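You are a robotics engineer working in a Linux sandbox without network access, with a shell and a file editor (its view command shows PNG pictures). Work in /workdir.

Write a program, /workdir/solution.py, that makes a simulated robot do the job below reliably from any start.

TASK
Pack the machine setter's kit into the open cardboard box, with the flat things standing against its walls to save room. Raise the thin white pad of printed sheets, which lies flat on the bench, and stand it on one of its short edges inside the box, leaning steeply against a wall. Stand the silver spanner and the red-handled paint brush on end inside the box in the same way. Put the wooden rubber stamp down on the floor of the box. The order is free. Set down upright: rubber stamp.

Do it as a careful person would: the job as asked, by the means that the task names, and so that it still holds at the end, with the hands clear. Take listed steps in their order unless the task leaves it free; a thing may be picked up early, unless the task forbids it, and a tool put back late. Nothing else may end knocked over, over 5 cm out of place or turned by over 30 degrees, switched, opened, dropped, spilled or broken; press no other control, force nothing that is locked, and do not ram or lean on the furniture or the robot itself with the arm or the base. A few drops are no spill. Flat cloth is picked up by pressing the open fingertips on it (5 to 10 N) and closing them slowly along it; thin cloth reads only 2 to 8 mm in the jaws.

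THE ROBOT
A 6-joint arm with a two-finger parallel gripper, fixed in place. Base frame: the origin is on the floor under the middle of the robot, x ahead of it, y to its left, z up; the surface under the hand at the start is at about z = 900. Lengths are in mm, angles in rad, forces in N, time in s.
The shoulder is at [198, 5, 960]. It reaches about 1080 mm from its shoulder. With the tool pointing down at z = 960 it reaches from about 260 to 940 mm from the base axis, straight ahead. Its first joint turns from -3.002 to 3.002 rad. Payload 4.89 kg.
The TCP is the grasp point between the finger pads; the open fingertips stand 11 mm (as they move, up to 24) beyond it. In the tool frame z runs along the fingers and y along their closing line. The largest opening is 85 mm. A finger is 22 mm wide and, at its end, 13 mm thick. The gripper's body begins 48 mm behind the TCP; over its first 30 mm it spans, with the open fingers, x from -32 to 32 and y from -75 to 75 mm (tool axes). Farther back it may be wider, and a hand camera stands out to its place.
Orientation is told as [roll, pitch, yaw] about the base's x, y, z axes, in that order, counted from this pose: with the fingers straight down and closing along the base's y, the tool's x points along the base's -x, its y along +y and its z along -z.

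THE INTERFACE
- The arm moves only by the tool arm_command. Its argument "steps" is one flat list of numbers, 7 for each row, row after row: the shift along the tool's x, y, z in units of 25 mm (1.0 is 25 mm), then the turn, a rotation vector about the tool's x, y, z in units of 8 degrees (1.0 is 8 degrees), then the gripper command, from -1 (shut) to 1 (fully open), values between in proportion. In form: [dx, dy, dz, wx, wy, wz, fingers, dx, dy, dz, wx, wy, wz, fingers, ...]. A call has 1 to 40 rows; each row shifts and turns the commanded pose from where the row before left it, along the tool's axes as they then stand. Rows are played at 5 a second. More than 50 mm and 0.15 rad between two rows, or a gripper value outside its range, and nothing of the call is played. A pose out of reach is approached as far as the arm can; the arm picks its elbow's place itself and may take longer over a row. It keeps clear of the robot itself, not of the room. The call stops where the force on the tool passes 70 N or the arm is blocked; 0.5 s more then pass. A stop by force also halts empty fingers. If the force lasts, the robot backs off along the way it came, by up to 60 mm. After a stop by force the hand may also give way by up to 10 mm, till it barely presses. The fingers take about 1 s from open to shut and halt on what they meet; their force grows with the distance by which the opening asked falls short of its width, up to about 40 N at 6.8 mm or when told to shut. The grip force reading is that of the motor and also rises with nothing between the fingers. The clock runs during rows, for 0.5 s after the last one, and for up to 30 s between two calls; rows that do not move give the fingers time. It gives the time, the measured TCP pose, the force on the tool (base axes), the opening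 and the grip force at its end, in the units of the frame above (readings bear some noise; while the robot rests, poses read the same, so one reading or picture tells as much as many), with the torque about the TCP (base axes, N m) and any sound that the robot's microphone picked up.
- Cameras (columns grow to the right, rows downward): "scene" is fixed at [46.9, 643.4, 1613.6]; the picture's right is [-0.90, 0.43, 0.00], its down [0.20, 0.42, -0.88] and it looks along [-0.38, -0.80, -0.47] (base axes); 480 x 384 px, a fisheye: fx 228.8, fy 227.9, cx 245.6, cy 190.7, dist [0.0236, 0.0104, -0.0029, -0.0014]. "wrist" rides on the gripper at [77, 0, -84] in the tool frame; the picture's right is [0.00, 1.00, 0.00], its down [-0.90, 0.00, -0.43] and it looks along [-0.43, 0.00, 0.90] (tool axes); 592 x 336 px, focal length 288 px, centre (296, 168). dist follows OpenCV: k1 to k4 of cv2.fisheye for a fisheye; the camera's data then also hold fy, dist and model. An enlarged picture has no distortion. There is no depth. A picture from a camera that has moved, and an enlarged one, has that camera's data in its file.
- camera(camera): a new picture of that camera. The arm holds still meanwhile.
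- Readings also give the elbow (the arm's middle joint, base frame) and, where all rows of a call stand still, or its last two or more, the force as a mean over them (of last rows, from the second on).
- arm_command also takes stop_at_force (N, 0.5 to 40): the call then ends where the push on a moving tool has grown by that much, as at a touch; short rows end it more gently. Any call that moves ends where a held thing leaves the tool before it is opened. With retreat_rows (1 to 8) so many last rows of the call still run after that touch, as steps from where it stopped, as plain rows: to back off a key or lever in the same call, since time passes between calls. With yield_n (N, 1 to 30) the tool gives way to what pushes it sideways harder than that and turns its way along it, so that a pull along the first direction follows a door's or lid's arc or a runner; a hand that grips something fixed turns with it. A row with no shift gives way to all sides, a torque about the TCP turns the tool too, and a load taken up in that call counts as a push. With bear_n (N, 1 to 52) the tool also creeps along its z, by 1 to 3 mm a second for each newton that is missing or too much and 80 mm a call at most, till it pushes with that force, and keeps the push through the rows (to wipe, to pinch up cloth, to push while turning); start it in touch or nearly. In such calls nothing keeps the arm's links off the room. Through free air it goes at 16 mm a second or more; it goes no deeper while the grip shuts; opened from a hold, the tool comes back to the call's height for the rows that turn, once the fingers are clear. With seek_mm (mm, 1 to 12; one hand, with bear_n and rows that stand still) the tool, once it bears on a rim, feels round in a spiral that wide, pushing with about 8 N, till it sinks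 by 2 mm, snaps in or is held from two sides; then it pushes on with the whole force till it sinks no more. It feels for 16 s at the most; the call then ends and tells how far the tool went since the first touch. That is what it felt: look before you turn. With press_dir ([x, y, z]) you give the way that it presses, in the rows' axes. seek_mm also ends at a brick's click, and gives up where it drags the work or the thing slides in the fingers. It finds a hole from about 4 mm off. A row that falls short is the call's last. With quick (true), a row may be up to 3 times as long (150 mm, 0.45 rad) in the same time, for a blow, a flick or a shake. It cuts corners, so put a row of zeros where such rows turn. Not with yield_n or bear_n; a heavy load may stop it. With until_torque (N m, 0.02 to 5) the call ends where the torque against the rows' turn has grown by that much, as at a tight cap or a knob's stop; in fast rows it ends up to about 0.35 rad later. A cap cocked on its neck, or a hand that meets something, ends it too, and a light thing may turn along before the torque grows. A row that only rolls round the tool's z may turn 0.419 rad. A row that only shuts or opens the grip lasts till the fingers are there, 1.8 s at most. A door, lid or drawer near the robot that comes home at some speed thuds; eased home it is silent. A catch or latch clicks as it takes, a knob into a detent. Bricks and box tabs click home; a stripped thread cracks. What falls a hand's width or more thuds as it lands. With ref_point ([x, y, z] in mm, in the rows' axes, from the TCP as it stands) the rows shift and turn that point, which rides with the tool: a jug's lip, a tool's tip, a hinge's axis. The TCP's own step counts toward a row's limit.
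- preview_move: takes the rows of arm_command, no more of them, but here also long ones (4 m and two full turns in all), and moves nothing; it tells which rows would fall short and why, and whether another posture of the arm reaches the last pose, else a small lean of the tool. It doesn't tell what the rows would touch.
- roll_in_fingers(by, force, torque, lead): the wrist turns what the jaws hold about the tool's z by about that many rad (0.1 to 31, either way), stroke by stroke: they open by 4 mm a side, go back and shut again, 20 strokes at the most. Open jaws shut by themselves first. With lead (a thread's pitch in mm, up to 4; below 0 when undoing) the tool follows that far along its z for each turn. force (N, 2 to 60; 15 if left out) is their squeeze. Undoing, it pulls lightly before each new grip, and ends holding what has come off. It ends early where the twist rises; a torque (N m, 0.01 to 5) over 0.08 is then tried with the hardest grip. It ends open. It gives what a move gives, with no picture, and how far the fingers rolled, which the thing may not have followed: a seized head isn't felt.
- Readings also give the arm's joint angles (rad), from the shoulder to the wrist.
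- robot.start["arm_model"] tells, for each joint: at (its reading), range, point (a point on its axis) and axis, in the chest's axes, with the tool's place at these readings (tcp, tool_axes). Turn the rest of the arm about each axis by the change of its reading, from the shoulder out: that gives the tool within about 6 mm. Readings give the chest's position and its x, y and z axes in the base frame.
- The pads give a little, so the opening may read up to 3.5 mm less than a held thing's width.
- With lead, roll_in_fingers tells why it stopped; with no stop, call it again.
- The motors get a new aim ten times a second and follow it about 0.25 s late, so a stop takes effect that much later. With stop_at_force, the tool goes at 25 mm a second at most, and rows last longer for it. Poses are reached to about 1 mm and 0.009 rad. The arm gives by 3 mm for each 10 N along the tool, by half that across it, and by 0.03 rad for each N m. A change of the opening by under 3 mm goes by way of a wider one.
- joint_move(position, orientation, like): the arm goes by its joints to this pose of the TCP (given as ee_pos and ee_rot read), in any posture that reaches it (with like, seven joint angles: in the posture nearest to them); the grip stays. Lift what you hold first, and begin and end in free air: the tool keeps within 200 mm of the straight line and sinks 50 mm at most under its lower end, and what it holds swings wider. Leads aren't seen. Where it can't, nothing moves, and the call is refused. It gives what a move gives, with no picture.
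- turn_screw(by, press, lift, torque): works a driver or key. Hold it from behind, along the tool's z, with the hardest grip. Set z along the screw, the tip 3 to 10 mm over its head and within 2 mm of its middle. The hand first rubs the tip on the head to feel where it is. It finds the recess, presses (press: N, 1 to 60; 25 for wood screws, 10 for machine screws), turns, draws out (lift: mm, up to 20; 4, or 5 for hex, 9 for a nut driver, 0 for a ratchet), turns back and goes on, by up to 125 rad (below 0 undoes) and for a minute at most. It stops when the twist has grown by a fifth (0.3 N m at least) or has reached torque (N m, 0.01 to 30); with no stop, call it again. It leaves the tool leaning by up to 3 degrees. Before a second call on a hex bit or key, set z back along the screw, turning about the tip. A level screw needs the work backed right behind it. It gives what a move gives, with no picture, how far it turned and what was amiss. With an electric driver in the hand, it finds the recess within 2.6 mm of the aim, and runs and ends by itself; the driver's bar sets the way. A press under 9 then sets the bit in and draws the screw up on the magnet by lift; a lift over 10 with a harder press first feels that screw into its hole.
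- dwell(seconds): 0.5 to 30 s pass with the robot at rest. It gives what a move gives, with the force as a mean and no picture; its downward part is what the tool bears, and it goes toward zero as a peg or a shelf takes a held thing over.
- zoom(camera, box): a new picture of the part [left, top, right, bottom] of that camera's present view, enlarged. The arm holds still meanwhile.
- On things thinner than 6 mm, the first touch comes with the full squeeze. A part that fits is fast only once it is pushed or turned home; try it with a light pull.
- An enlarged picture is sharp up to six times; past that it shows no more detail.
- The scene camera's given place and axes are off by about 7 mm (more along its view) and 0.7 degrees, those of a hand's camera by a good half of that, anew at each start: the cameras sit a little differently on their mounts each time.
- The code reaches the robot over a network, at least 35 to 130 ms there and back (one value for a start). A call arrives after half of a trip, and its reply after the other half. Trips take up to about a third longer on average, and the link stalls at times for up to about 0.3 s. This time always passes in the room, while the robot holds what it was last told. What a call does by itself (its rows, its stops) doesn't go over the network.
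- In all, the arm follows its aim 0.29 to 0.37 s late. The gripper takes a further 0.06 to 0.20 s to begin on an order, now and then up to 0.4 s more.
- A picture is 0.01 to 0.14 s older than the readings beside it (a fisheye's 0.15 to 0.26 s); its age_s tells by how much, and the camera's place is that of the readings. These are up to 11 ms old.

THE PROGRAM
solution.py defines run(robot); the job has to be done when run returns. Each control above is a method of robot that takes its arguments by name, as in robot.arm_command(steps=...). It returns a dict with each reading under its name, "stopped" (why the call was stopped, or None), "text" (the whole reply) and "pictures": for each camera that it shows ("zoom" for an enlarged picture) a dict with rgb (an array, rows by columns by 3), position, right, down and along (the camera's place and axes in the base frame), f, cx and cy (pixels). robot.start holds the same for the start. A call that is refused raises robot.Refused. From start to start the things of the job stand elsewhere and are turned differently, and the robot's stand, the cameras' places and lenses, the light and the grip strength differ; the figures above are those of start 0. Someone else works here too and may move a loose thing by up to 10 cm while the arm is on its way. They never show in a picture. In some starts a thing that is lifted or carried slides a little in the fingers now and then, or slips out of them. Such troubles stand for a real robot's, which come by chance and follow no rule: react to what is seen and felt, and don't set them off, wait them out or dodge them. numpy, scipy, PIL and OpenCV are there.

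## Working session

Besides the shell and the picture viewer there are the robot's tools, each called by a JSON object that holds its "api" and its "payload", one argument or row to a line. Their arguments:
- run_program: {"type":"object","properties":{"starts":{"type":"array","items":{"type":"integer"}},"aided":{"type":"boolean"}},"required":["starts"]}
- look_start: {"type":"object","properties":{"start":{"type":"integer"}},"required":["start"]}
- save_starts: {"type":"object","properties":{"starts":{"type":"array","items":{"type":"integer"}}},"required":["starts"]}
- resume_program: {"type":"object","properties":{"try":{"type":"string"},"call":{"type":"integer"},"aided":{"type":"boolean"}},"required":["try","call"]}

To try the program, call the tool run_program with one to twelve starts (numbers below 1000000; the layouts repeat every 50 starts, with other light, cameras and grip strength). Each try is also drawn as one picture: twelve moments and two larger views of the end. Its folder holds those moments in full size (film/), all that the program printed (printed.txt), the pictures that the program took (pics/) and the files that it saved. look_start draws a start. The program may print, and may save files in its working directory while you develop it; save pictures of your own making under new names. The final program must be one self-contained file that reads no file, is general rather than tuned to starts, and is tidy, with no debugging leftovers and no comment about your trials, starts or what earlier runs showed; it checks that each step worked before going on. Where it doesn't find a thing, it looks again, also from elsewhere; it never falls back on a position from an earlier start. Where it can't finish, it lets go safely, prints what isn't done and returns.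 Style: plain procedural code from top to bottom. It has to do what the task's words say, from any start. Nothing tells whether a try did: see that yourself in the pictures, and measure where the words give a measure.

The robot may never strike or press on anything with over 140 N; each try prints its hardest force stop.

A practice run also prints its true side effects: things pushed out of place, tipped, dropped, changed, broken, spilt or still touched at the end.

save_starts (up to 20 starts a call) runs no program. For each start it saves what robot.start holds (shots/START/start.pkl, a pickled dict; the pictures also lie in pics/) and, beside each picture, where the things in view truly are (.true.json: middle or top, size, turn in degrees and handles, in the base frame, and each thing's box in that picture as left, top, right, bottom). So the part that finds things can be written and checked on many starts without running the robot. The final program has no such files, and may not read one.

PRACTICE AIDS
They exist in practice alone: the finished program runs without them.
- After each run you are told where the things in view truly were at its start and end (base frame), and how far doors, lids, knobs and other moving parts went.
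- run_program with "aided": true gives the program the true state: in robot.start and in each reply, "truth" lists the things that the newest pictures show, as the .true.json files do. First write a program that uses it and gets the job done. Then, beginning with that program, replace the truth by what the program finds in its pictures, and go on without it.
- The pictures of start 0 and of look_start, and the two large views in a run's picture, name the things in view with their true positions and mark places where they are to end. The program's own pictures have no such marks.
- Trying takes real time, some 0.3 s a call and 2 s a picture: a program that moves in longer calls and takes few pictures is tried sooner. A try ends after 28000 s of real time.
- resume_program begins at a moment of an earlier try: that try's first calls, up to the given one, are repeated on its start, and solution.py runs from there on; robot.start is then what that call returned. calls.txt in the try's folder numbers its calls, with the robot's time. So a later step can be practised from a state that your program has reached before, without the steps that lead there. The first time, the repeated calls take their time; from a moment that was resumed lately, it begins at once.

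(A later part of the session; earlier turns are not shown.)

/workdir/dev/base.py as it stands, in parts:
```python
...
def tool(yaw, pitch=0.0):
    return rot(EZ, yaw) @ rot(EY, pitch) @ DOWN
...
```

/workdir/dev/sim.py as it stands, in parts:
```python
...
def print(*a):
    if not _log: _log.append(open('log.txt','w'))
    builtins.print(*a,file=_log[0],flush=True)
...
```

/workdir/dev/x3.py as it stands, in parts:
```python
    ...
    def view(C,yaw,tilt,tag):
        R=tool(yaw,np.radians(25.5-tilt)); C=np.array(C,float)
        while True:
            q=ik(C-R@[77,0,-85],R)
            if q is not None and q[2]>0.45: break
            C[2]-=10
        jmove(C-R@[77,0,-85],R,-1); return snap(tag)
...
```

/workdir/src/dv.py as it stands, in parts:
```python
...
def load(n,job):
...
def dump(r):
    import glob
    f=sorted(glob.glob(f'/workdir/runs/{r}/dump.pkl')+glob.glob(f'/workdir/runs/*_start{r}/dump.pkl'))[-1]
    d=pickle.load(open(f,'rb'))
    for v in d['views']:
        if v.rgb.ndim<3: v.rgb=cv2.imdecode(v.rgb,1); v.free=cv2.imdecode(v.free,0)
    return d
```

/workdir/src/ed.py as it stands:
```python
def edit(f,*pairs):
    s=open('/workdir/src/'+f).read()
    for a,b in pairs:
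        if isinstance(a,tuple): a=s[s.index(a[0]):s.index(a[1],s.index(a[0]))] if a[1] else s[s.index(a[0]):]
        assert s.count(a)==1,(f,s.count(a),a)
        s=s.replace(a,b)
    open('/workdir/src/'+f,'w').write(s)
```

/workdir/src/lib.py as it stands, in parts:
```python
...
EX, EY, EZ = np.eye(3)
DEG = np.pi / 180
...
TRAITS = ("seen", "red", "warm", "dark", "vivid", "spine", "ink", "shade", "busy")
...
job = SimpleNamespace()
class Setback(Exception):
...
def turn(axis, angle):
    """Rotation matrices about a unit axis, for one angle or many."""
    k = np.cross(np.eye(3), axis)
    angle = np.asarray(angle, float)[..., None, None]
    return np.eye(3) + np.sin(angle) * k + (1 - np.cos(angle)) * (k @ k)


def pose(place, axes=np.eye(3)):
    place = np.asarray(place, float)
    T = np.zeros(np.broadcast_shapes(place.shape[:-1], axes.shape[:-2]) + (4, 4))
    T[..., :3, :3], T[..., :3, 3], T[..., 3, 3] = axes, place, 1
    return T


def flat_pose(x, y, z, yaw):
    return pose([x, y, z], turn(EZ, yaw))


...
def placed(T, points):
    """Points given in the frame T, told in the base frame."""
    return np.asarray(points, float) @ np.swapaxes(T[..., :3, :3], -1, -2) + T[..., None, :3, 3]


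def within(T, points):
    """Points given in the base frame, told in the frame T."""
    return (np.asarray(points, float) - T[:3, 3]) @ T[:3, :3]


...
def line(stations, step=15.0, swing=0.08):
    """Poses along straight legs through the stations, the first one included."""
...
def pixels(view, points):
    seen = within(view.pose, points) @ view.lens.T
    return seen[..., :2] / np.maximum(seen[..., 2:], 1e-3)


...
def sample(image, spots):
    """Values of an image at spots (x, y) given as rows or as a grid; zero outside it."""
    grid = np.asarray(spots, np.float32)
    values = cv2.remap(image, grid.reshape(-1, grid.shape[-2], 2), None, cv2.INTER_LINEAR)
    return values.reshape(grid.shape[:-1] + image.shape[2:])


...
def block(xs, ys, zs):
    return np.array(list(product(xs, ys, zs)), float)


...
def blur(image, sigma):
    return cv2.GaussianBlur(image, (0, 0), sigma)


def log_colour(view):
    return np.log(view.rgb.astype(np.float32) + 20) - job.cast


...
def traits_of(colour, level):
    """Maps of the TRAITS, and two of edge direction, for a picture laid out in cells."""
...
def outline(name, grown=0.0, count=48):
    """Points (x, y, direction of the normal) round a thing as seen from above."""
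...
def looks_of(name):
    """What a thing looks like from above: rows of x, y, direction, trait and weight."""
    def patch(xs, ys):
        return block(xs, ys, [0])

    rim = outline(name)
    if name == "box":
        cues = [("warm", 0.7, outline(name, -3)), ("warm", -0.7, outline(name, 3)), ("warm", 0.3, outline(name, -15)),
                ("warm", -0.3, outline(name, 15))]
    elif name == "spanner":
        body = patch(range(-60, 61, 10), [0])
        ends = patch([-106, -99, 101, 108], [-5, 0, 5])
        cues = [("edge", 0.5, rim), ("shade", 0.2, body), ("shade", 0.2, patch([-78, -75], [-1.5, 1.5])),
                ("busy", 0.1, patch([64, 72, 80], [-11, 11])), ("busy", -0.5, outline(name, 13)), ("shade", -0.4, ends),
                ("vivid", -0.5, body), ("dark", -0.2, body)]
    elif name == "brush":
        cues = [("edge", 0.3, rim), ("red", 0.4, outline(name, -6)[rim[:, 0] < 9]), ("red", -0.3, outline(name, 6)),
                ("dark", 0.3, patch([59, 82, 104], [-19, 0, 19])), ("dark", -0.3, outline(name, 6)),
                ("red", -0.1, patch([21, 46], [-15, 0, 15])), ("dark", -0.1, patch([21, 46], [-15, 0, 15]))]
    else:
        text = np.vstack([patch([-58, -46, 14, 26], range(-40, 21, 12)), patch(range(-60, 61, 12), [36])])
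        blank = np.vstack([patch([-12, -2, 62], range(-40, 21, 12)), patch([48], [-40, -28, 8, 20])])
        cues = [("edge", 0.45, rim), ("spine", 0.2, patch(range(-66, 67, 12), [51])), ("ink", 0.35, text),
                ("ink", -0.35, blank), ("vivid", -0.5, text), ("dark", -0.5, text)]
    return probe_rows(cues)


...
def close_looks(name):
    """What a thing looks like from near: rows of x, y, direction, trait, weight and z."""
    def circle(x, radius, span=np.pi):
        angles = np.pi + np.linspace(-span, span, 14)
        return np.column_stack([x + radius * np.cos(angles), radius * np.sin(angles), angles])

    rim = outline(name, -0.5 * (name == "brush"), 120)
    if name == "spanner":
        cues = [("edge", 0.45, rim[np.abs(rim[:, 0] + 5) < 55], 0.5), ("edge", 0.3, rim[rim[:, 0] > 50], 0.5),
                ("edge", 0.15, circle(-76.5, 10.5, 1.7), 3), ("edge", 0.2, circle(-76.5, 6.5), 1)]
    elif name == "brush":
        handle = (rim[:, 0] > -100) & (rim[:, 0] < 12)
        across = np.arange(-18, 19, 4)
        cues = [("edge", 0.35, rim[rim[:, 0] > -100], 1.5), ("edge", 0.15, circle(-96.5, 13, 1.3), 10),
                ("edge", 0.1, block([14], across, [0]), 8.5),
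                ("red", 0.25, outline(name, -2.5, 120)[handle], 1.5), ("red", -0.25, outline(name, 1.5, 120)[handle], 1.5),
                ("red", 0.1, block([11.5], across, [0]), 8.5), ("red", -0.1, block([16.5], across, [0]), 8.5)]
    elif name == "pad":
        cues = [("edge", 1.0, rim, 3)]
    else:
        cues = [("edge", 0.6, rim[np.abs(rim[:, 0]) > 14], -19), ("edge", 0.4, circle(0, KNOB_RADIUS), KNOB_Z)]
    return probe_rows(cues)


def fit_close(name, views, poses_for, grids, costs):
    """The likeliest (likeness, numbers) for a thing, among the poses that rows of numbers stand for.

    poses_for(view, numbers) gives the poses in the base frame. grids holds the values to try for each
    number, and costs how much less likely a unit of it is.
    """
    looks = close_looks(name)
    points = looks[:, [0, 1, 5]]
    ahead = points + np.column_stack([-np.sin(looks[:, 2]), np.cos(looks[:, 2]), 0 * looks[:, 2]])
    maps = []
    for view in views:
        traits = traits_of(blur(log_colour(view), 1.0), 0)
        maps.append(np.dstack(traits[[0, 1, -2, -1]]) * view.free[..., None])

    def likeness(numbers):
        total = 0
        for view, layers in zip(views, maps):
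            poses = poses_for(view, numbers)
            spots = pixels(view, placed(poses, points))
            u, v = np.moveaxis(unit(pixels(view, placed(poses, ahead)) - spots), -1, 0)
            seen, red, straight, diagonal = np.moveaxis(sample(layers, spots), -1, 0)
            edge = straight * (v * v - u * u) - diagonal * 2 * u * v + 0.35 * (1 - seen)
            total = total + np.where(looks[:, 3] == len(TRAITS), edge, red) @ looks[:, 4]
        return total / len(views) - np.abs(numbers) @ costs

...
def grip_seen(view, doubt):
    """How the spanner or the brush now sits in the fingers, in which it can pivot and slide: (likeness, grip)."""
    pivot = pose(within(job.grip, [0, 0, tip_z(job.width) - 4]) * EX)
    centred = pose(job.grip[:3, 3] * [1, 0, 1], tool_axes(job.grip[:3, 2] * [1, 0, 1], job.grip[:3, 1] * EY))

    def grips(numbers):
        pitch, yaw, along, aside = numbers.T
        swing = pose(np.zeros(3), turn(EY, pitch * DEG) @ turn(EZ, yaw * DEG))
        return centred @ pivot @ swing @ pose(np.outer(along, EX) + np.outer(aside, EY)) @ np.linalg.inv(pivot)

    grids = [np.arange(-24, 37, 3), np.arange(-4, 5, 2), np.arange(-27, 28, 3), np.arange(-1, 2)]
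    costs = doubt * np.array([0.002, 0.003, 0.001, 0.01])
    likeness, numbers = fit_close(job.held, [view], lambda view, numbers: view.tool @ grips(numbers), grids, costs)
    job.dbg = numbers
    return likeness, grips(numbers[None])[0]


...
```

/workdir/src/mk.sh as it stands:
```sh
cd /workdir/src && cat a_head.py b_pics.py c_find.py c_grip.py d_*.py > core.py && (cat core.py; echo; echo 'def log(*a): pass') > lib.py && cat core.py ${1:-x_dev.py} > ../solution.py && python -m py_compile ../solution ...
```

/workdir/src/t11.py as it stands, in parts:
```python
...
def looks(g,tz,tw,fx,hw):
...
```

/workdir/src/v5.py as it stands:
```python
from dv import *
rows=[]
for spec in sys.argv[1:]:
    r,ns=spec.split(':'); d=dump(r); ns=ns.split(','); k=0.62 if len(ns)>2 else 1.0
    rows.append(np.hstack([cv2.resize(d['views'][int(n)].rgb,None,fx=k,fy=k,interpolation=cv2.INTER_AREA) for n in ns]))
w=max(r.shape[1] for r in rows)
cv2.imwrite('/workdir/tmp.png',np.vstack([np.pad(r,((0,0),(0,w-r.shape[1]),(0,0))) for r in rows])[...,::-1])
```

View /workdir/tmp.png

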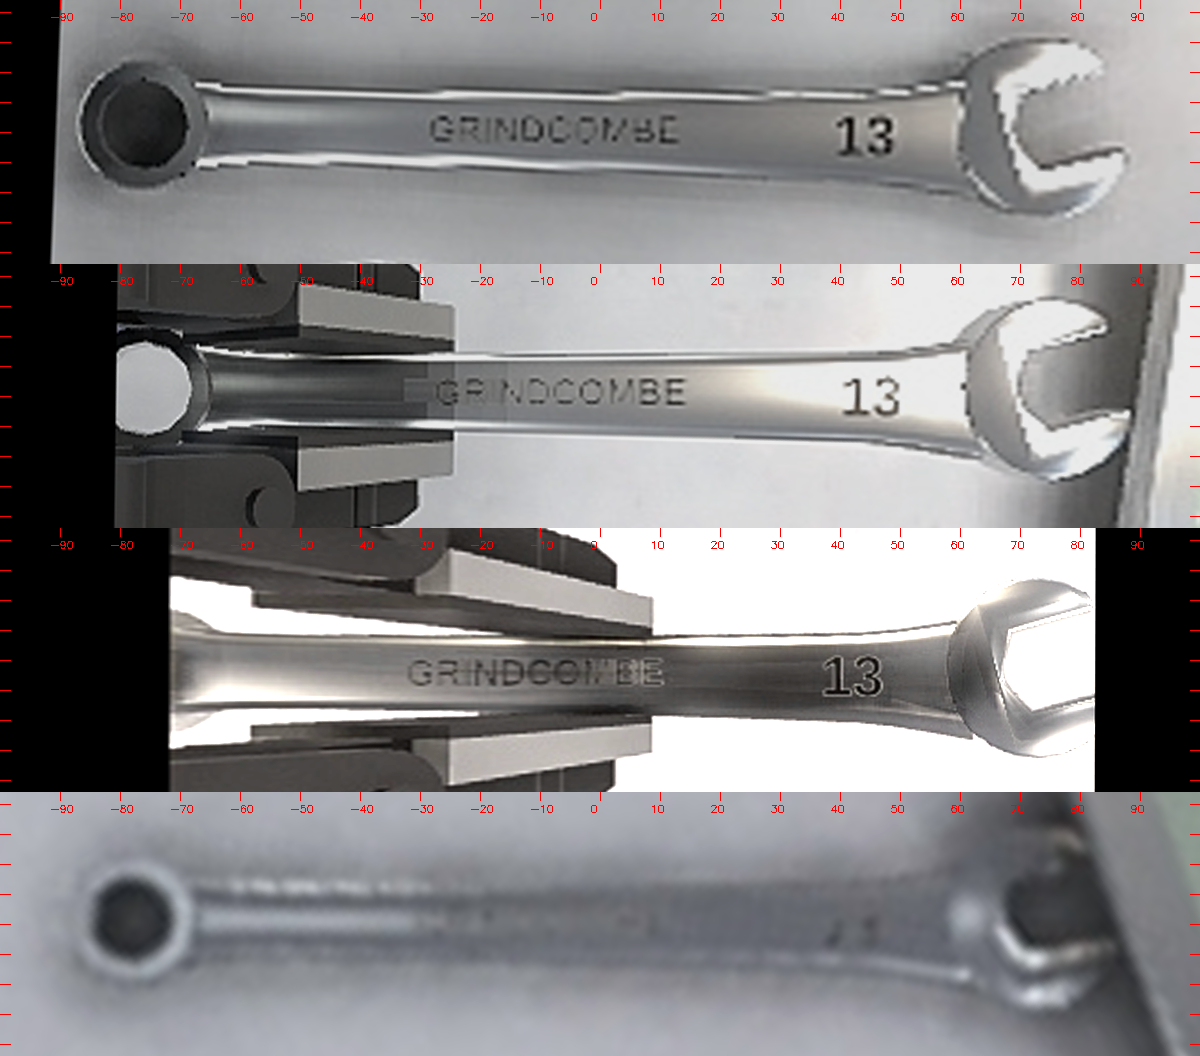

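```bash
cd /workdir/src && python - <<'E'
from ed import edit
edit('c_grip.py',
('''    def circle(x, radius, span=np.pi):
        angles = np.pi + np.linspace(-span, span, 14)
''','''    def circle(x, radius, span=3.0, middle=np.pi):
        angles = middle + np.linspace(-span, span, 20)
'''),
(('''        cues = [("edge", 0.45, rim[np.abs(rim[:, 0] + 5)''','''    elif name == "brush":'''),'''        notch = placed(flat_pose(74, 0, 105 * DEG, 15 * DEG), block(range(-1, 12, 2), (-6.5, 6.5), [0]))
        cues = [("edge", 0.25, rim[np.abs(rim[:, 0] + 3) < 58], 0.5), ("edge", 0.35, circle(74, 14.3, 2.5, 195 * DEG), 1.5),
                ("edge", 0.1, notch, 1), ("edge", 0.05, circle(74.5, 6.2, 1.0, 195 * DEG), 2),
                ("edge", 0.15, circle(-76.5, 10.5), 3), ("edge", 0.2, circle(-76.5, 7.3), 2)]
'''))
E
sh mk.sh; cat > t19.py <<'E'
from dv import *
from lib import *
import glob,os
name=sys.argv[1]; doubt=float(sys.argv[2]); f=f'/workdir/data/held_{name}.pkl'
if not os.path.exists(f):
    out=[]
    for r in sorted(glob.glob('/workdir/runs/02[1-9]*/dump.pkl')):
        r=r.split('/')[3]; d=dump(r); k=0
        for v in d['views']:
            if v.held==name and name in v.tr and v.width>5:
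                if v.things[name] is not k: k=v.things[name]; first=v.grip; c=0
                c+=1
                if c<6: v.first=first; v.cast=d['job']['cast']; v.r=r; v.rgb=cv2.imencode('.jpg',v.rgb,[1,97])[1]; v.free=cv2.imencode('.png',v.free)[1]; v.truth=None; out.append(v)
    pickle.dump(out,open(f,'wb'))
E=[]
for v in pickle.load(open(f,'rb')):
    v.rgb=cv2.imdecode(v.rgb,1); v.free=cv2.imdecode(v.free,0); job.cast=v.cast; job.held,job.width=name,v.width; t=v.tr[name]; o=''; bad=0
    for dp,da in ((0,0),(-8,-10)):
        pv=pose(within(v.first,[0,0,15])*EX); job.grip=v.first@pv@pose([da,0,0],turn(EY,dp*DEG))@np.linalg.inv(pv)
        s,g=grip_seen(v,doubt); T=v.tool@g; e=(np.degrees(np.arccos(T[2,2]))-t['tilt'],(T[:3,3]-t['centre'])@T[:3,0]); E.append((s,*e))
        o+=f' | {s:.2f} {job.dbg.round(1)} tilt err {e[0]:.1f} along err {e[1]:.1f}'; bad|=abs(e[0])>4 or abs(e[1])>6
    if bad: print(v.r,v.n,o)
E=np.array(E); print(len(E),'score pct',np.percentile(E[:,0],[1,10,50]).round(2),'tilt',np.median(E[:,1]).round(1),np.percentile(abs(E[:,1]),[50,90,99]).round(1),'along',np.median(E[:,2]).round(1),np.percentile(abs(E[:,2]),[50,90,99]).round(1))
E
time python t19.py spanner 1
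```

```text
021_start10 31  | 0.58 [ 2.6  0.6 -0.8  0.4] tilt err 0.7 along err -0.4 | 0.58 [ 7.   0.9 -1.6  0. ] tilt err -2.9 along err -11.1
021_start10 32  | 0.62 [ 3.2  0.5 -1.   0.2] tilt err 0.4 along err -1.3 | 0.60 [ 7.6  0.9 -0.3 -0. ] tilt err -3.2 along err -10.7
021_start2 63  | 0.52 [ 0.1 -1.  -3.7 -0. ] tilt err -26.9 along err 0.0 | 0.50 [ 9.2 -0.9  6.6 -0.1] tilt err -25.8 along err 0.1
021_start2 64  | 0.38 [-0.2 -0.7 -4.3  0. ] tilt err -27.3 along err -0.8 | 0.36 [ 8.8 -0.7  5.9 -0. ] tilt err -26.3 along err -0.8
021_start2 65  | 0.50 [-0.1 -0.8 -5.1 -0. ] tilt err -27.1 along err -1.2 | 0.50 [ 3.8 -1.1 -4.1  0. ] tilt err -31.2 along err -10.1
022_start101 29  | 0.37 [20.5  0.6 -3.4 -0.1] tilt err -0.1 along err -3.0 | 0.34 [ 23.6   0.6 -13.1  -0. ] tilt err -5.1 along err -23.0
022_start101 31  | 0.45 [ 18.7   0.8 -10.2  -0.2] tilt err -2.4 along err -9.3 | 0.43 [-0.2  0.1  0.1 -0.3] tilt err -29.3 along err -2.5
022_start108 66  | 0.29 [-23.8  -0.2   0.4   0.1] tilt err -25.0 along err 7.3 | 0.32 [-19.2  -0.1   3.1   0.1] tilt err -28.4 along err 1.7
022_start108 68  | 0.33 [-24.2   0.4  -0.5   0. ] tilt err -25.1 along err 3.2 | 0.35 [-17.8   0.2   6.7   0.3] tilt err -26.7 along err 1.6
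022_start108 75  | 0.53 [ 5.9  0.7 -4.8 -1.2] tilt err -1.0 along err -4.5 | 0.52 [12.8  0.4  0.9 -0.6] tilt err -2.1 along err -9.1
022_start108 77  | 0.53 [ 4.2  1.  -6.6 -1.9] tilt err -2.9 along err -8.4 | 0.51 [12.7  0.6  2.6 -1.3] tilt err -2.4 along err -9.6
022_start108 79  | 0.49 [ 4.5  0.  -6.5 -0.2] tilt err -3.3 along err -10.8 | 0.48 [12.4  0.   1.3 -0.3] tilt err -3.4 along err -13.3
022_start109 83  | 0.35 [-18.4  -0.5   0.6  -0.3] tilt err -23.1 along err 4.3 | 0.36 [-11.   -0.7   8.3  -0. ] tilt err -23.8 along err 2.7
022_start109 84  | 0.50 [ 5.3  0.6  0.1 -0.5] tilt err 0.1 along err -0.3 | 0.46 [ 8.9  0.3 -2.7 -0.1] tilt err -4.3 along err -13.1
022_start109 85  | 0.34 [-18.6  -0.6   0.3  -0.3] tilt err -23.5 along err 4.5 | 0.35 [-11.5  -0.7   8.1  -0.1] tilt err -24.3 along err 3.0
022_start109 89  | 0.38 [ 1.2 -0.4  0.4  0.7] tilt err 0.3 along err 0.0 | 0.38 [-14.3   0.2   9.6   0.6] tilt err -23.2 along err 3.4
022_start109 90  | 0.50 [-3.4  1.2 -7.9  0. ] tilt err -4.3 along err -8.3 | 0.51 [4.3 1.2 0.1 0. ] tilt err -4.6 along err -10.4
022_start112 29  | 0.60 [ 1.1  0.9 -0.9 -0.8] tilt err 0.0 along err -1.7 | 0.58 [ 6.1  1.2 -0.8 -1.1] tilt err -3.0 along err -11.6
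022_start112 30  | 0.44 [-0.   1.2 -3.7 -1.3] tilt err -1.1 along err -5.0 | 0.41 [-7.8 -0.   8.9 -0.9] tilt err -16.9 along err -0.1
022_start112 31  | 0.60 [-0.8  1.6 -6.5 -1.7] tilt err -1.7 along err -7.9 | 0.59 [ 7.3  0.9  1.8 -0.6] tilt err -1.6 along err -9.7
022_start115 34  | 0.58 [ 3.1  1.  -5.7  0. ] tilt err -0.6 along err -4.9 | 0.57 [ 7.6  1.1 -4.6 -0. ] tilt err -4.0 along err -13.8
022_start117 41  | 0.49 [-0.  -0.4 -3.2 -0. ] tilt err -1.2 along err -2.7 | 0.49 [ 6.1 -0.5  1.3 -0. ] tilt err -3.1 along err -8.2
022_start118 77  | 0.51 [ 0.5  0.7 -3.3  0.1] tilt err -0.4 along err -4.3 | 0.49 [6.7 0.7 1.5 0.1] tilt err -2.2 along err -9.6
023_start119 29  | 0.52 [ 9.4  0.1 29.8 -2.1] tilt err 8.5 along err 36.6 | 0.47 [15.3 -0.1 29.4 -1.2] tilt err 6.5 along err 25.6
023_start119 30  | 0.42 [ 9.1 -0.5 19.3 -0.9] tilt err 9.9 along err 25.9 | 0.37 [-8.  -0.3  2.8 -0.6] tilt err -15.1 along err 0.9
023_start119 31  | 0.33 [-9.5  0.   2.8 -1.2] tilt err -8.7 along err 10.1 | 0.35 [-7.6 -0.3  3.2 -1.2] tilt err -14.7 along err 1.8
023_start119 32  | 0.37 [17.8 -0.2 29.1 -1. ] tilt err 9.6 along err 35.8 | 0.34 [-11.2  -0.3   2.   -1.2] tilt err -27.4 along err 3.6
023_start119 33  | 0.40 [18.9  0.2 28.9 -1.6] tilt err 10.7 along err 35.5 | 0.35 [24.4 -0.5 26.5 -0.4] tilt err 8.2 along err 22.2
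023_start121 30  | 0.51 [ 0.9  1.  -2.2  0.4] tilt err 0.1 along err -1.6 | 0.49 [6.3 1.4 0.6 0. ] tilt err -2.5 along err -8.9
023_start121 31  | 0.57 [ 0.5  1.2 -2.   0.5] tilt err -0.3 along err -2.1 | 0.57 [6.6 1.2 1.2 0.5] tilt err -2.2 along err -9.0
023_start124 29  | 0.65 [-0.   0.9 -2.5  0. ] tilt err -0.7 along err -0.7 | 0.64 [ 5.1  1.5 -0.  -0.5] tilt err -3.7 along err -8.2
023_start125 34  | 0.58 [-0.3 -0.5 -1.5 -0.9] tilt err -1.1 along err -0.7 | 0.57 [ 5.6  0.5  2.2 -2.4] tilt err -3.2 along err -7.0
023_start125 35  | 0.57 [-2.7  0.4 -6.9 -2.4] tilt err -3.5 along err -6.2 | 0.56 [ 5.3  0.5  1.4 -2.4] tilt err -3.5 along err -8.0
023_start129 137  | 0.62 [ 0.1  0.3 -3.6  0. ] tilt err -0.9 along err -5.8 | 0.60 [ 3.9  0.3 -3.5  0.1] tilt err -5.1 along err -15.6
023_start130 33  | 0.63 [ 0.1  1.1 -2.6  0.5] tilt err -0.6 along err -2.0 | 0.61 [7.1 1.  3.3 0.5] tilt err -1.6 along err -6.1
023_start131 27  | 0.40 [ 1.7  0.7  0.9 -0.8] tilt err 0.5 along err 0.2 | 0.36 [-10.6  -0.1   9.9   0. ] tilt err -19.8 along err 2.5
202 score pct [0.33 0.38 0.55] tilt -0.2 [ 0.8 14.3 28.4] along -1.2 [ 1.6  9.5 35.4]
real	1m29.087s
user	1m29.428s
sys	0m1.147s
```

```bash
cd /workdir/src && cat > t20.py <<'E'
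from dv import *
from lib import *
import glob,os
name=sys.argv[1]; f=f'/workdir/data/held2_{name}.pkl'
def pk(v):
    v=SimpleNamespace(**v.__dict__); v.rgb=cv2.imencode('.jpg',v.rgb,[1,97])[1]; v.free=cv2.imencode('.png',v.free)[1]; v.truth=None; return v
def up(v):
    if v.rgb.ndim<3: v.rgb=cv2.imdecode(v.rgb,1); v.free=cv2.imdecode(v.free,0)
    return v
if not os.path.exists(f):
    out=[]
    for r in sorted(glob.glob('/workdir/runs/02[1-9]*/dump.pkl')):
        r=r.split('/')[3]; d=dump(r); V=d['views']
        for i,v in enumerate(V):
            if v.held==name:
                if V[i-1].held!=name: ref=pk(V[i-1]); ref.T=v.things[name]; first=v.grip; c=0
                c+=1
                if c<6 and name in v.tr and v.width>5: w=pk(v); w.first=first; w.ref=ref; w.cast=d['job']['cast']; w.r=r; out.append(w)
    pickle.dump(out,open(f,'wb'))
V=pickle.load(open(f,'rb'))
if __name__=='__main__':
    rows=[]
    for v in V[int(sys.argv[2])::int(sys.argv[3])][:14]:
        up(v); up(v.ref); t=v.tr[name]
        a=v.ref.rgb[:,266:326]; b=v.rgb[:,266:326]
        rows.append(np.vstack([a,b]))
    cv2.imwrite('/workdir/tmp.png',cv2.resize(np.hstack(rows),None,fx=1.5,fy=1.5,interpolation=cv2.INTER_CUBIC)[...,::-1])
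E
python t20.py spanner 1 7
```

```text
(no output)
```

View /workdir/tmp.png

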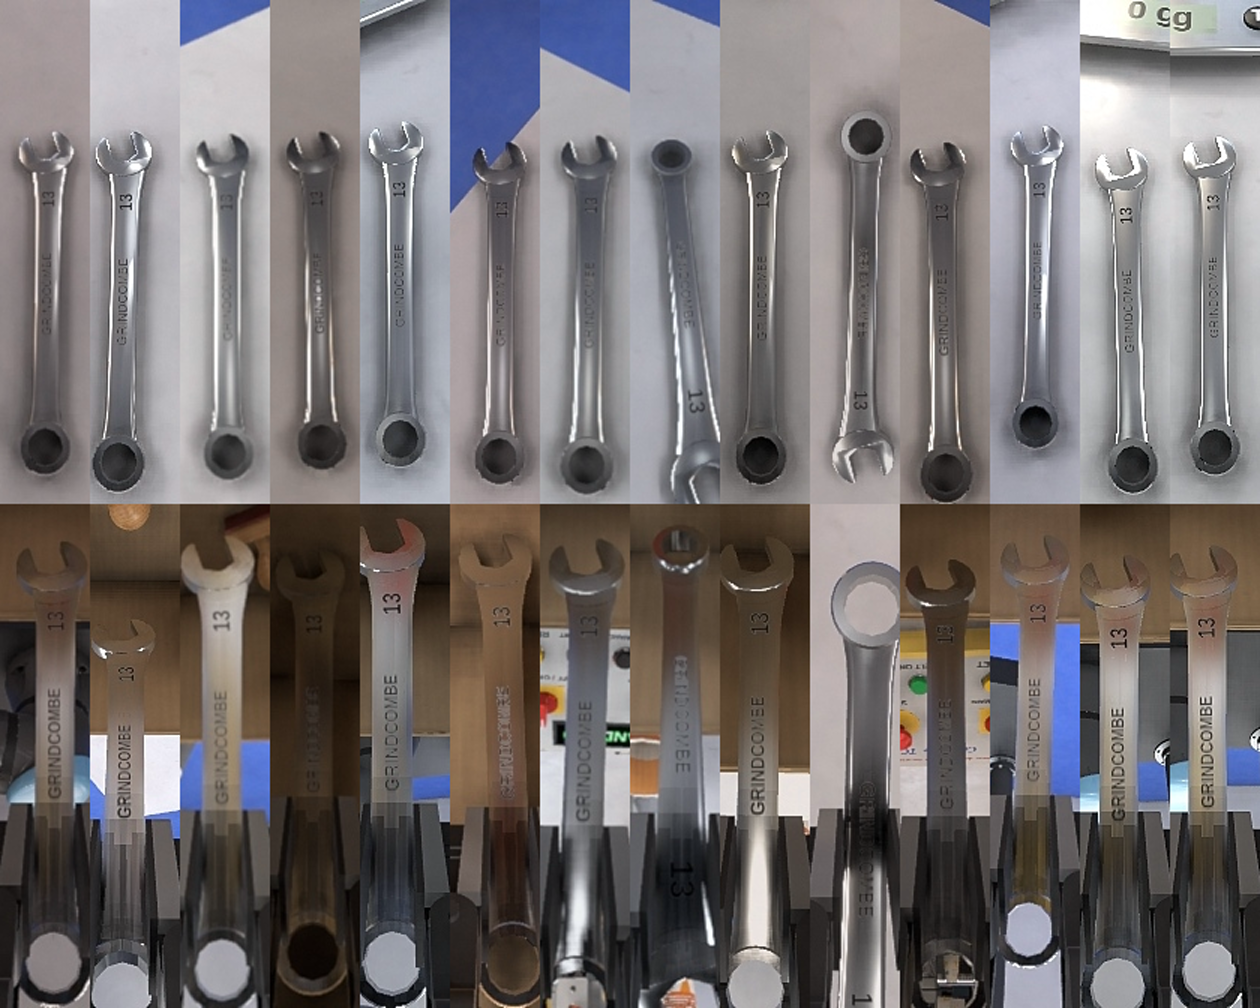

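```bash
cd /workdir/src && python - <<'E'
from ed import edit
edit('c_grip.py',
('''("edge", 0.15, circle(-76.5, 10.5), 3), ("edge", 0.2, circle(-76.5, 7.3), 2)]
''','''("edge", 0.15, circle(-76.5, 10.5), 3), ("edge", 0.2, circle(-76.5, 7.3), 2)]
        for weight, xs in ((0.15, range(41, 49)), (0.15, range(-27, 13, 2)), (-0.25, [*range(16, 37, 2), 52, 54, 56]),
                           (-0.05, range(-45, -31, 2))):
            cues += [(trait, weight, block(xs, (-1.5, 1.5), [0]), 1.5) for trait in ("edge", "busy")]
'''),
('''        traits = traits_of(blur(log_colour(view), 1.0), 0)
        maps.append(np.dstack(traits[[0, 1, -2, -1]]) * view.free[..., None])
''','''        traits = traits_of(blur(log_colour(view), SIG), 0)
        maps.append(np.dstack(traits[[0, 1, -3, -2, -1]]) * view.free[..., None])
'''),
('''            seen, red, straight, diagonal = np.moveaxis(sample(layers, spots), -1, 0)
            edge = straight * (v * v - u * u) - diagonal * 2 * u * v + 0.35 * (1 - seen)
            total = total + np.where(looks[:, 3] == len(TRAITS), edge, red) @ looks[:, 4]
''','''            seen, red, busy, straight, diagonal = np.moveaxis(sample(layers, spots), -1, 0)
            edge = straight * (v * v - u * u) - diagonal * 2 * u * v + 0.35 * (1 - seen)
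            traits = [looks[:, 3] == TRAITS.index(trait) for trait in ("red", "busy")]
            total = total + np.select(traits, [red, busy], edge) @ looks[:, 4]
'''),
('grids = [np.arange(-24, 37, 3), np.arange(-4, 5, 2), np.arange(-27, 28, 3), np.arange(-1, 2)]','grids = [np.arange(-10, 37, 2), np.arange(-3, 4, 1.5), np.arange(-15, 31, 3), np.arange(-1, 2)]'),
('def fit_close(','SIG = 1.0\ndef fit_close('))
E
sh mk.sh; cat > t19.py <<'E'
from t20 import *
import lib
doubt=float(sys.argv[2]); lib.SIG=float(sys.argv[3]); E=[]
for k,v in enumerate(V):
    if v.r in('021_start2','023_start119') and name=='spanner': continue
    up(v); job.cast=v.cast; job.held,job.width=name,v.width; t=v.tr[name]; o=''; bad=0
    for dp,da in ((0,0),(-8,-10))[k%2:][:1]:
        pv=pose(within(v.first,[0,0,15])*EX); job.grip=v.first@pv@pose([da,0,0],turn(EY,dp*DEG))@np.linalg.inv(pv)
        s,g=grip_seen(v,doubt); T=v.tool@g; e=(np.degrees(np.arccos(T[2,2]))-t['tilt'],(T[:3,3]-t['centre'])@T[:3,0]); E.append((s,*e))
        o+=f' | {dp} {s:.2f} {job.dbg.round(1)} tilt err {e[0]:.1f} along err {e[1]:.1f}'; bad|=abs(e[0])>4 or abs(e[1])>7
    if bad: print(v.r,v.n,o)
E=np.array(E); print(len(E),'score pct',np.percentile(E[:,0],[1,10,50]).round(2),'tilt',np.median(E[:,1]).round(1),np.percentile(abs(E[:,1]),[50,90,99]).round(1),'along',np.median(E[:,2]).round(1),np.percentile(abs(E[:,2]),[50,90,99]).round(1))
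E
(python t19.py spanner 1 1.0 > /tmp/a.txt &  python t19.py spanner 1 0.6 > /tmp/b.txt; wait); cat /tmp/a.txt /tmp/b.txt
```

```text
021_start10 32  | -8 0.75 [ 8.5  1.1  1.4 -0.6] tilt err -2.3 along err -9.1
022_start108 77  | 0 0.64 [ 4.   1.  -6.3 -2. ] tilt err -3.1 along err -8.1
022_start108 79  | 0 0.65 [ 6.1  0.4 -2.9 -1. ] tilt err -1.7 along err -7.3
022_start112 31  | -8 0.84 [ 7.8  1.3  3.  -1.2] tilt err -1.1 along err -8.5
023_start126 82  | -8 0.78 [12.8  1.3  1.5 -0.7] tilt err -1.0 along err -9.1
93 score pct [0.42 0.59 0.75] tilt 0.1 [0.6 1.4 2.4] along -1.6 [1.6 5.5 9.1]
021_start10 32  | -8 0.78 [ 8.6  1.1  1.8 -0.6] tilt err -2.2 along err -8.7
022_start112 31  | -8 0.87 [ 7.8  1.3  3.  -1.2] tilt err -1.1 along err -8.5
93 score pct [0.5  0.67 0.81] tilt -0.1 [0.6 1.4 2.1] along -1.6 [1.6 5.1 8.5]
```

```bash
cd /workdir/src && python t20.py brush 1 5; (python t19.py brush 1 1.0 > /tmp/a.txt &  python t19.py brush 1 0.6 > /tmp/b.txt; wait); cat /tmp/a.txt /tmp/b.txt
```

```text
021_start2 24  | 0 0.57 [25.5 -2.6 -4.8 -1.4] tilt err 19.1 along err -5.6
021_start2 25  | -8 0.56 [34.3 -2.7  5.8 -1.2] tilt err 20.3 along err -6.0
022_start101 24  | 0 0.63 [28.9 -1.2 -4.7 -1. ] tilt err -0.4 along err -8.8
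022_start108 56  | -8 0.62 [17.3 -1.4 14.8 -0.6] tilt err 5.3 along err 1.3
022_start108 57  | 0 0.68 [ 8.4 -1.4  4.4 -0.5] tilt err 4.2 along err 0.6
022_start108 58  | -8 0.56 [17.3 -0.7 14.5 -0.5] tilt err 4.4 along err 0.3
022_start115 26  | -8 0.52 [24.1 -0.1  0.4  1.2] tilt err 5.7 along err -3.6
022_start115 27  | 0 0.58 [ 15.5   0.5 -12.1   0.2] tilt err 4.8 along err -2.3
022_start116 21  | 0 0.56 [  0.9  -0.6 -22.4  -0.2] tilt err -4.0 along err 0.0
022_start118 73  | 0 0.69 [ 5.2  0.2 -1.9  0.6] tilt err -4.2 along err -4.6
023_start119 17  | -8 0.65 [12.  -0.2 15.2  0.2] tilt err 4.1 along err 2.7
023_start121 23  | -8 0.66 [ 3.6 -0.8  9.5  0.1] tilt err -4.7 along err -4.2
023_start124 21  | -8 0.55 [38.1 -0.3  4.5 -1.1] tilt err 2.8 along err -9.1
023_start124 23  | -8 0.55 [38.1 -0.4  3.8 -1. ] tilt err 3.0 along err -9.4
023_start124 24  | 0 0.59 [27.7 -0.7 -7.9 -0.5] tilt err 0.6 along err -9.5
023_start125 21  | -8 0.42 [ 3.1  1.  12.5 -0.4] tilt err 4.9 along err 1.9
023_start126 70  | -8 0.42 [-1.4  0.3  6.7  0.2] tilt err 9.4 along err -2.5
023_start129 71  | -8 0.43 [ 2.5  1.1 11.1  0.2] tilt err 5.5 along err -1.0
023_start131 17  | -8 0.54 [20.6 -0.3 15.5  0.1] tilt err 4.6 along err 3.7
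79 score pct [0.42 0.53 0.63] tilt 0.1 [ 2.   4.8 19.4] along -2.1 [2.4 5.1 9.4]
021_start2 24  | 0 0.59 [25.5 -2.7 -5.  -1.4] tilt err 19.2 along err -5.7
021_start2 25  | -8 0.58 [34.3 -2.7  5.8 -1.2] tilt err 20.4 along err -6.0
022_start101 24  | 0 0.64 [28.9 -1.3 -4.7 -1. ] tilt err -0.4 along err -8.8
022_start115 26  | -8 0.55 [24.1 -0.1  0.3  1.2] tilt err 5.6 along err -3.7
022_start115 27  | 0 0.59 [ 15.5   0.4 -12.1   0.2] tilt err 4.8 along err -2.3
022_start116 21  | 0 0.57 [  0.9  -0.6 -22.5  -0.2] tilt err -4.1 along err -0.0
023_start124 21  | -8 0.56 [38.  -0.4  4.5 -1.1] tilt err 2.6 along err -9.0
023_start124 23  | -8 0.56 [38.1 -0.3  3.8 -1. ] tilt err 3.0 along err -9.4
023_start124 24  | 0 0.61 [27.7 -0.6 -7.8 -0.5] tilt err 0.6 along err -9.4
023_start125 21  | -8 0.42 [ 3.1  1.  12.5 -0.4] tilt err 4.9 along err 1.9
023_start126 70  | -8 0.41 [-1.4  0.4  6.7  0.1] tilt err 9.4 along err -2.5
023_start131 17  | -8 0.56 [20.6 -0.4 15.4  0.1] tilt err 4.6 along err 3.7
79 score pct [0.42 0.55 0.64] tilt 0.3 [ 2.   3.9 19.4] along -2.3 [2.3 5.4 9.4]
```

View /workdir/tmp.png

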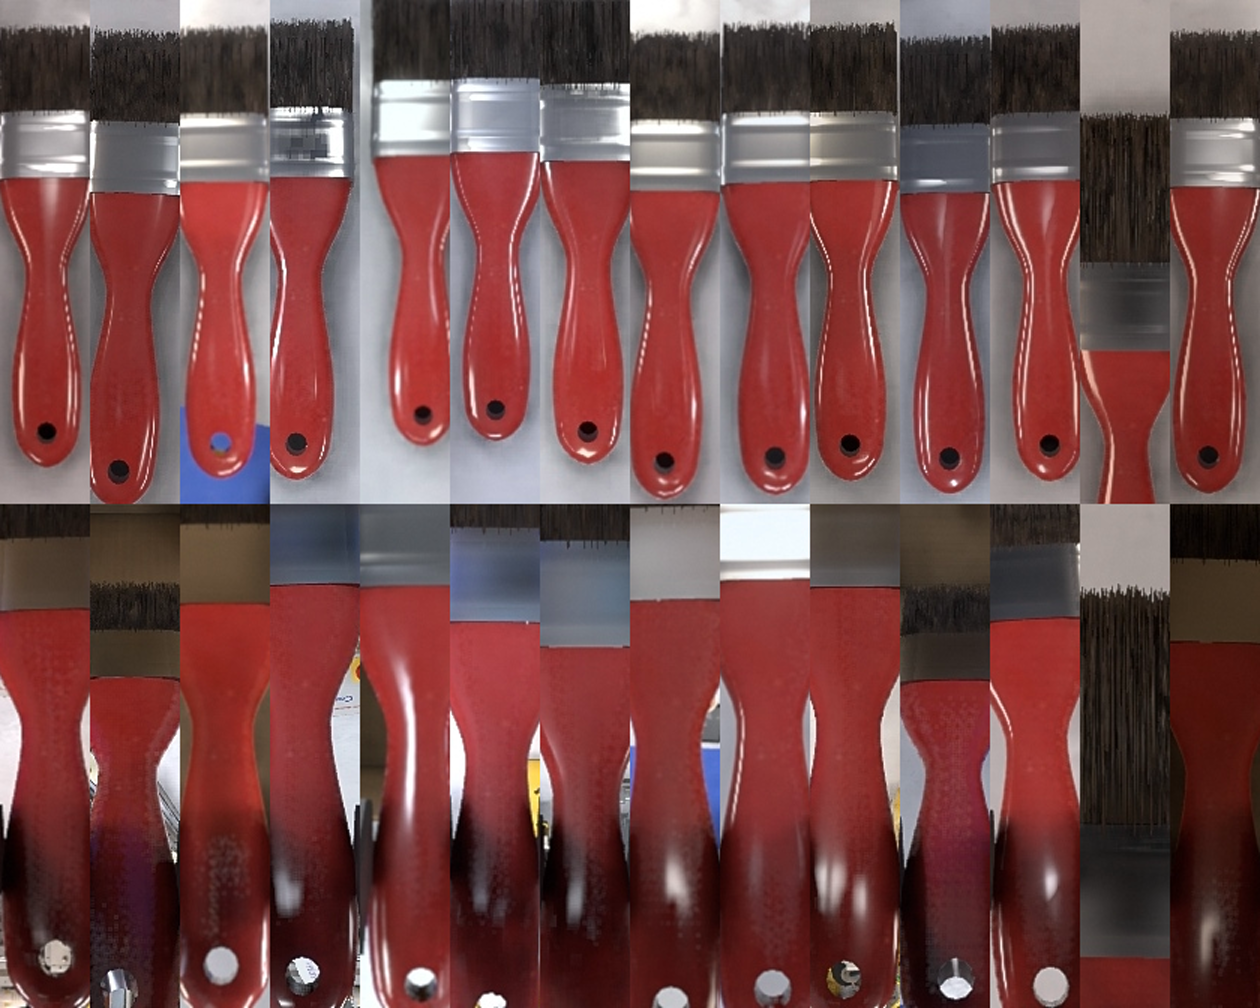

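```bash
cd /workdir/src && cat > v9.py <<'E'
import sys; sys.argv=['','brush']
from t20 import *
def rect(v,T,z,S=5):
    x,y=np.meshgrid(np.arange(-120,120,1/S),np.arange(28,-28,-1/S))
    sp=pixels(v,placed(T,np.dstack([x,y,0*x+z]))).astype(np.float32)
    im=cv2.remap(v.rgb,sp,None,cv2.INTER_CUBIC)
    for gx in range(-110,111,10): cv2.line(im,((gx+120)*S,0),((gx+120)*S,8),(0,0,255)); cv2.putText(im,str(gx),((gx+120)*S-10,20),0,0.35,(0,0,255))
    for p in outline('brush',0,120): cv2.circle(im,(int((p[0]+120)*S),int((28-p[1])*S)),1,(0,255,0),-1)
    return im
rows=[]
for v in (V[1],V[27],V[50]):
    r=up(v.ref); t=r.tr['brush']; rows.append(rect(r,flat_pose(*t['centre'],t['yaw']*DEG),6))
cv2.imwrite('/workdir/tmp.png',np.vstack(rows)[...,::-1])
E
python v9.py
```

```text
(no output)
```

View /workdir/tmp.png

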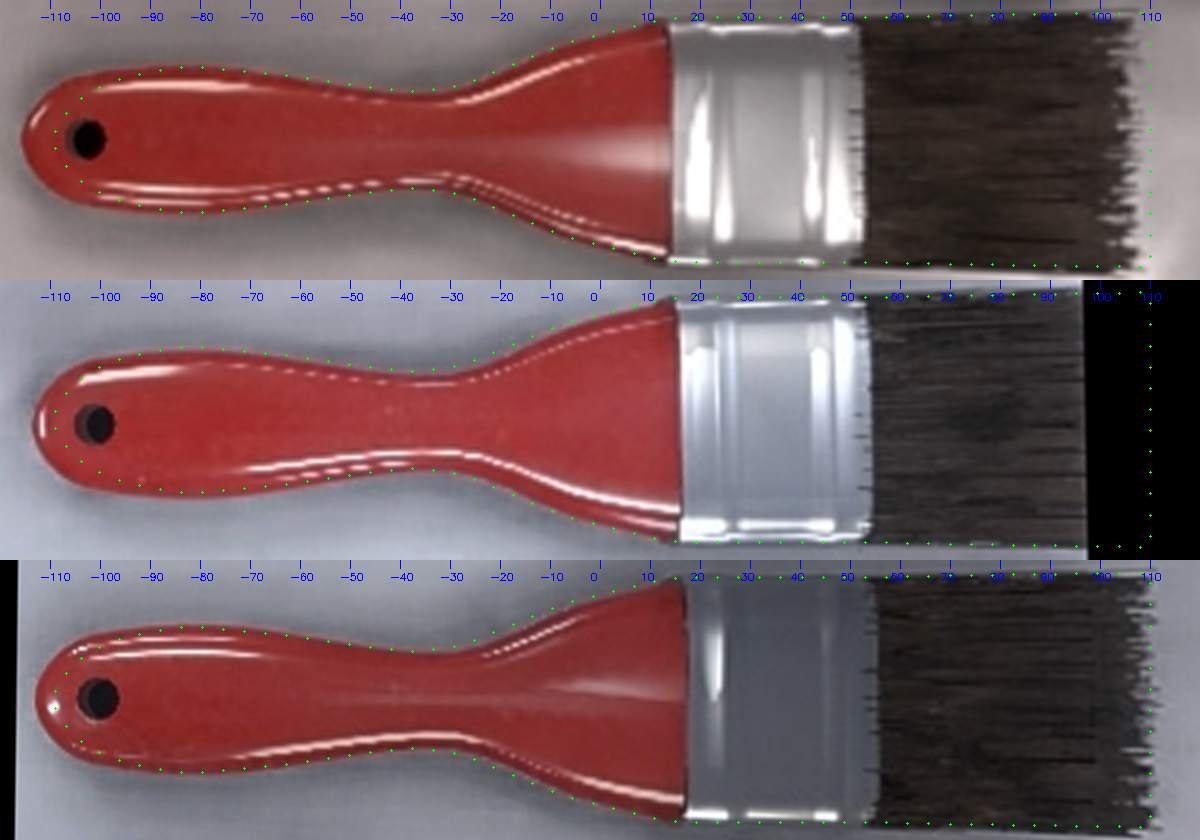

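```bash
cd /workdir/src && python - <<'E'
from ed import edit
edit('c_grip.py',
('''                ("edge", 0.1, block([14], across, [0]), 8.5),
''','''                ("edge", 0.1, block([14], across, [0]), 8.5), ("edge", 0.1, block([52.5], across, [0]), 7),
                ("edge", 0.15, circle(HX, 3.4), HZ),
'''),('SIG = 1.0\n','SIG = 0.6; HX, HZ = -97, 13\n'))
E
sh mk.sh; cat > t21.py <<'E'
import sys; sys.argv=['','brush']
from t20 import *
import lib
# where is the hole, relative to the first grip / hover pose
for HZ in (4,8,12,16):
  o=[]
  for HX in (-103,-101,-99,-97,-95,-93):
    a=np.linspace(0,2*np.pi,16); s=[]
    for v in V:
      t=v.tr['brush']; T=v.tool@v.first
      if np.linalg.norm(T[:3,3]-t['centre'])<4 and abs(np.degrees(np.arccos(T[2,2]))-t['tilt'])<1.5 and v.first[2,3]>50:
        up(v); job.cast=v.cast
        if not hasattr(v,'red'): c=blur(log_colour(v),.6); v.red=np.abs(np.gradient(c.mean(2))[0])
        T[:3,3]+=T[:3,0]*((t['centre']-T[:3,3])@T[:3,0])
        s.append(sample(v.red,pixels(v,placed(T,block([HX-3.4,HX+3.4],(-1,0,1),[HZ])))).mean())
    o.append(round(100*np.mean(s),1))
  print(HZ,o,len(s))
E
python t21.py; python t19.py brush 1 0.6
```

```text
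4 [np.float32(9.6), np.float32(14.7), np.float32(3.7), np.float32(4.5), np.float32(14.3), np.float32(2.0)] 25
8 [np.float32(6.8), np.float32(16.8), np.float32(6.4), np.float32(3.5), np.float32(6.1), np.float32(4.2)] 25
12 [np.float32(3.1), np.float32(9.5), np.float32(9.8), np.float32(4.2), np.float32(4.0), np.float32(9.9)] 25
16 [np.float32(4.6), np.float32(8.3), np.float32(10.8), np.float32(5.1), np.float32(4.6), np.float32(12.5)] 25
021_start2 24  | 0 0.71 [24.5 -2.7 -6.3 -1.5] tilt err 18.2 along err -7.0
021_start2 25  | -8 0.70 [32.9 -2.8  3.6 -1.3] tilt err 19.0 along err -8.0
022_start101 22  | 0 0.62 [28.2 -1.4 -4.1 -0.7] tilt err -0.0 along err -7.5
022_start101 23  | -8 0.64 [37.  -1.6  6.3 -0.5] tilt err 1.0 along err -8.6
022_start101 24  | 0 0.78 [29.1 -1.2 -4.9 -1.1] tilt err -0.2 along err -9.0
023_start124 21  | -8 0.66 [36.6 -0.5  2.2 -0.9] tilt err 1.3 along err -11.3
023_start124 22  | 0 0.65 [27.8 -0.5 -8.2 -1.4] tilt err 0.6 along err -9.9
023_start124 23  | -8 0.66 [36.7 -0.3  1.8 -1. ] tilt err 1.6 along err -11.2
023_start124 24  | 0 0.76 [27.7 -0.3 -8.2 -0.9] tilt err 0.5 along err -9.7
023_start125 21  | -8 0.54 [ 3.1  1.4 12.8  0. ] tilt err 4.9 along err 2.1
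023_start126 70  | -8 0.46 [-2.2  0.5  6.1  0. ] tilt err 10.2 along err -3.2
023_start129 71  | -8 0.56 [ 2.7  1.3 11.5  0.4] tilt err 5.3 along err -0.5
79 score pct [0.52 0.65 0.79] tilt -0.1 [ 1.1  3.1 18.3] along -2.6 [ 2.6  7.1 11.2]
```

```bash
cd /workdir/src && python - <<'E'
from ed import edit
edit('c_grip.py',('circle(HX, 3.4), HZ)','circle(-100.5, 3.4), 9)'),('SIG = 0.6; HX, HZ = -97, 13\n',''),('blur(log_colour(view), SIG)','blur(log_colour(view), 0.6)'))
E
sh mk.sh;  python t19.py brush 1 0.6
```

```text
021_start2 24  | 0 0.72 [25.  -2.7 -5.2 -1.5] tilt err 18.7 along err -6.0
021_start2 25  | -8 0.72 [33.8 -2.6  5.2 -1.3] tilt err 19.8 along err -6.6
022_start101 23  | -8 0.58 [36.3 -1.2  4.4 -0.6] tilt err 0.2 along err -10.4
022_start101 24  | 0 0.77 [29.4 -1.4 -4.  -0.7] tilt err 0.1 along err -8.2
022_start109 76  | 0 0.65 [ 5.5  1.7 -1.8  0.1] tilt err 5.0 along err 4.6
022_start113 22  | -8 0.70 [13.2 -0.1  9.   0.2] tilt err 5.1 along err 1.9
023_start124 21  | -8 0.68 [37.1 -0.5  3.6 -1. ] tilt err 1.7 along err -9.9
023_start124 22  | 0 0.68 [28.9 -0.8 -5.6 -1.4] tilt err 1.7 along err -7.4
023_start124 23  | -8 0.66 [37.6 -0.3  3.4 -1. ] tilt err 2.4 along err -9.8
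023_start124 24  | 0 0.75 [28.4 -0.3 -6.9 -1.1] tilt err 1.2 along err -8.5
023_start125 21  | -8 0.54 [ 3.1  1.4 12.8  0. ] tilt err 4.9 along err 2.1
023_start126 70  | -8 0.46 [-2.2  0.5  6.1  0. ] tilt err 10.2 along err -3.2
023_start129 71  | -8 0.56 [ 2.7  1.3 11.5  0.4] tilt err 5.3 along err -0.5
79 score pct [0.52 0.65 0.78] tilt 0.8 [ 1.   3.2 18.9] along -1.0 [ 1.3  6.  10. ]
```

```bash
cd /workdir/src && grep -E "inbox|setback|slipped|move|MOVED" ../runs/023_start130/log.txt | cut -c1-170 | tail -32; python v5.py 130:65,66,67 130:68,69,76 129:18,19,145 121:33,29,32
```

```text
 122.0 move brush take call50
 146.3 MOVED brush [501. 377. 908.] -86.00 -> [561. 411. 908.] -85.00 tilt 0 pic21
 149.6 move brush take call62
 202.7 MOVED brush [ 641.  -49. 1015.] 178.00 -> [ 644.  -48. 1014.] 180.00 tilt 77 pic28
 202.7 inbox stamp 0.57 [541.5 -48.4 945.0 y0.5] err [-1.5  0.5] 1.5 tilt 0 pic28
 202.7 inbox brush 0.50 [645.4 -47.5 1015.0 y-179.8] err [-1.4 -0.5] 0.2 tilt 77 pic28
 202.7 move spanner take call84
 290.9 setback spanner the spanner did not come to stand on the floor of the box call123
 319.7 move spanner take call131
 321.4 MOVED spanner [ 456.  -49. 1118.] 2.00 -> [525. 708. 904.] 0.00 tilt 1 pic43
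 396.9 setback spanner the spanner did not come to stand on the floor of the box call170
 426.4 move spanner take call178
 428.1 MOVED spanner [ 459.  -52. 1120.] 2.00 -> [531. 704. 904.] 1.00 tilt 1 pic57
 506.6 inbox stamp 0.63 [541.7 -48.8 945.0 y-0.7] err [-1.3  0.2] 0.3 tilt 0 pic68
 506.6 inbox brush 0.52 [645.4 -47.3 1015.0 y179.9] err [-1.4 -0.7] -0.1 tilt 77 pic68
 506.6 inbox spanner 0.54 [430.1 -51.0 991.0 y2.7] err [-3.9 -0. ] 2.7 tilt 77 pic68
 506.6 move pad slide call215
 530.8 MOVED pad [507. 162. 903.] -156.00 -> [406. 285. 903.] 180.00 tilt 0 pic70
 530.8 MOVED box [ 543.  -53. 1000.] 0.00 -> [ 521.  -38. 1000.] -1.00 tilt 0 pic70
 530.8 MOVED spanner [434. -51. 991.] 0.00 -> [421. -16. 910.] -74.00 tilt 1 pic70
 530.8 MOVED brush [ 644.  -48. 1014.] 180.00 -> [ 615.  -14. 1012.] -152.00 tilt 72 pic70
 530.8 MOVED stamp [543. -49. 945.] -1.00 -> [515. -24. 945.] -6.00 tilt 0 pic70
 530.8 move pad pinch call226
 615.5 MOVED pad [ 520.  -52. 1201.] 91.00 -> [ 521. -111.  978.] -91.00 tilt 107 pic76
 615.5 inbox stamp 0.64 [514.2 -22.3 945.0 y-6.7] err [-0.9  1.6] -0.7 tilt 0 pic76
 615.5 inbox brush 0.09 [610.9 -21.6 1016.9 y-177.9] err [7.3 4.7] -26.9 tilt 72 pic76
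 615.5 inbox spanner -0.15 [396.5 -57.9 990.8 y17.6] err [ 33.5 -35.1] 91.6 tilt 1 pic76
 615.5 inbox pad 0.66 [520.3 -112.4 977.4 y89.5] err [ 1.4 -0.6] -179.5 tilt 107 pic76
 659.5 setback brush the brush was not found call289
 709.4 setback spanner the spanner was not found call324
 759.0 setback brush the brush was not found call359
 808.8 setback spanner the spanner was not found call394
```

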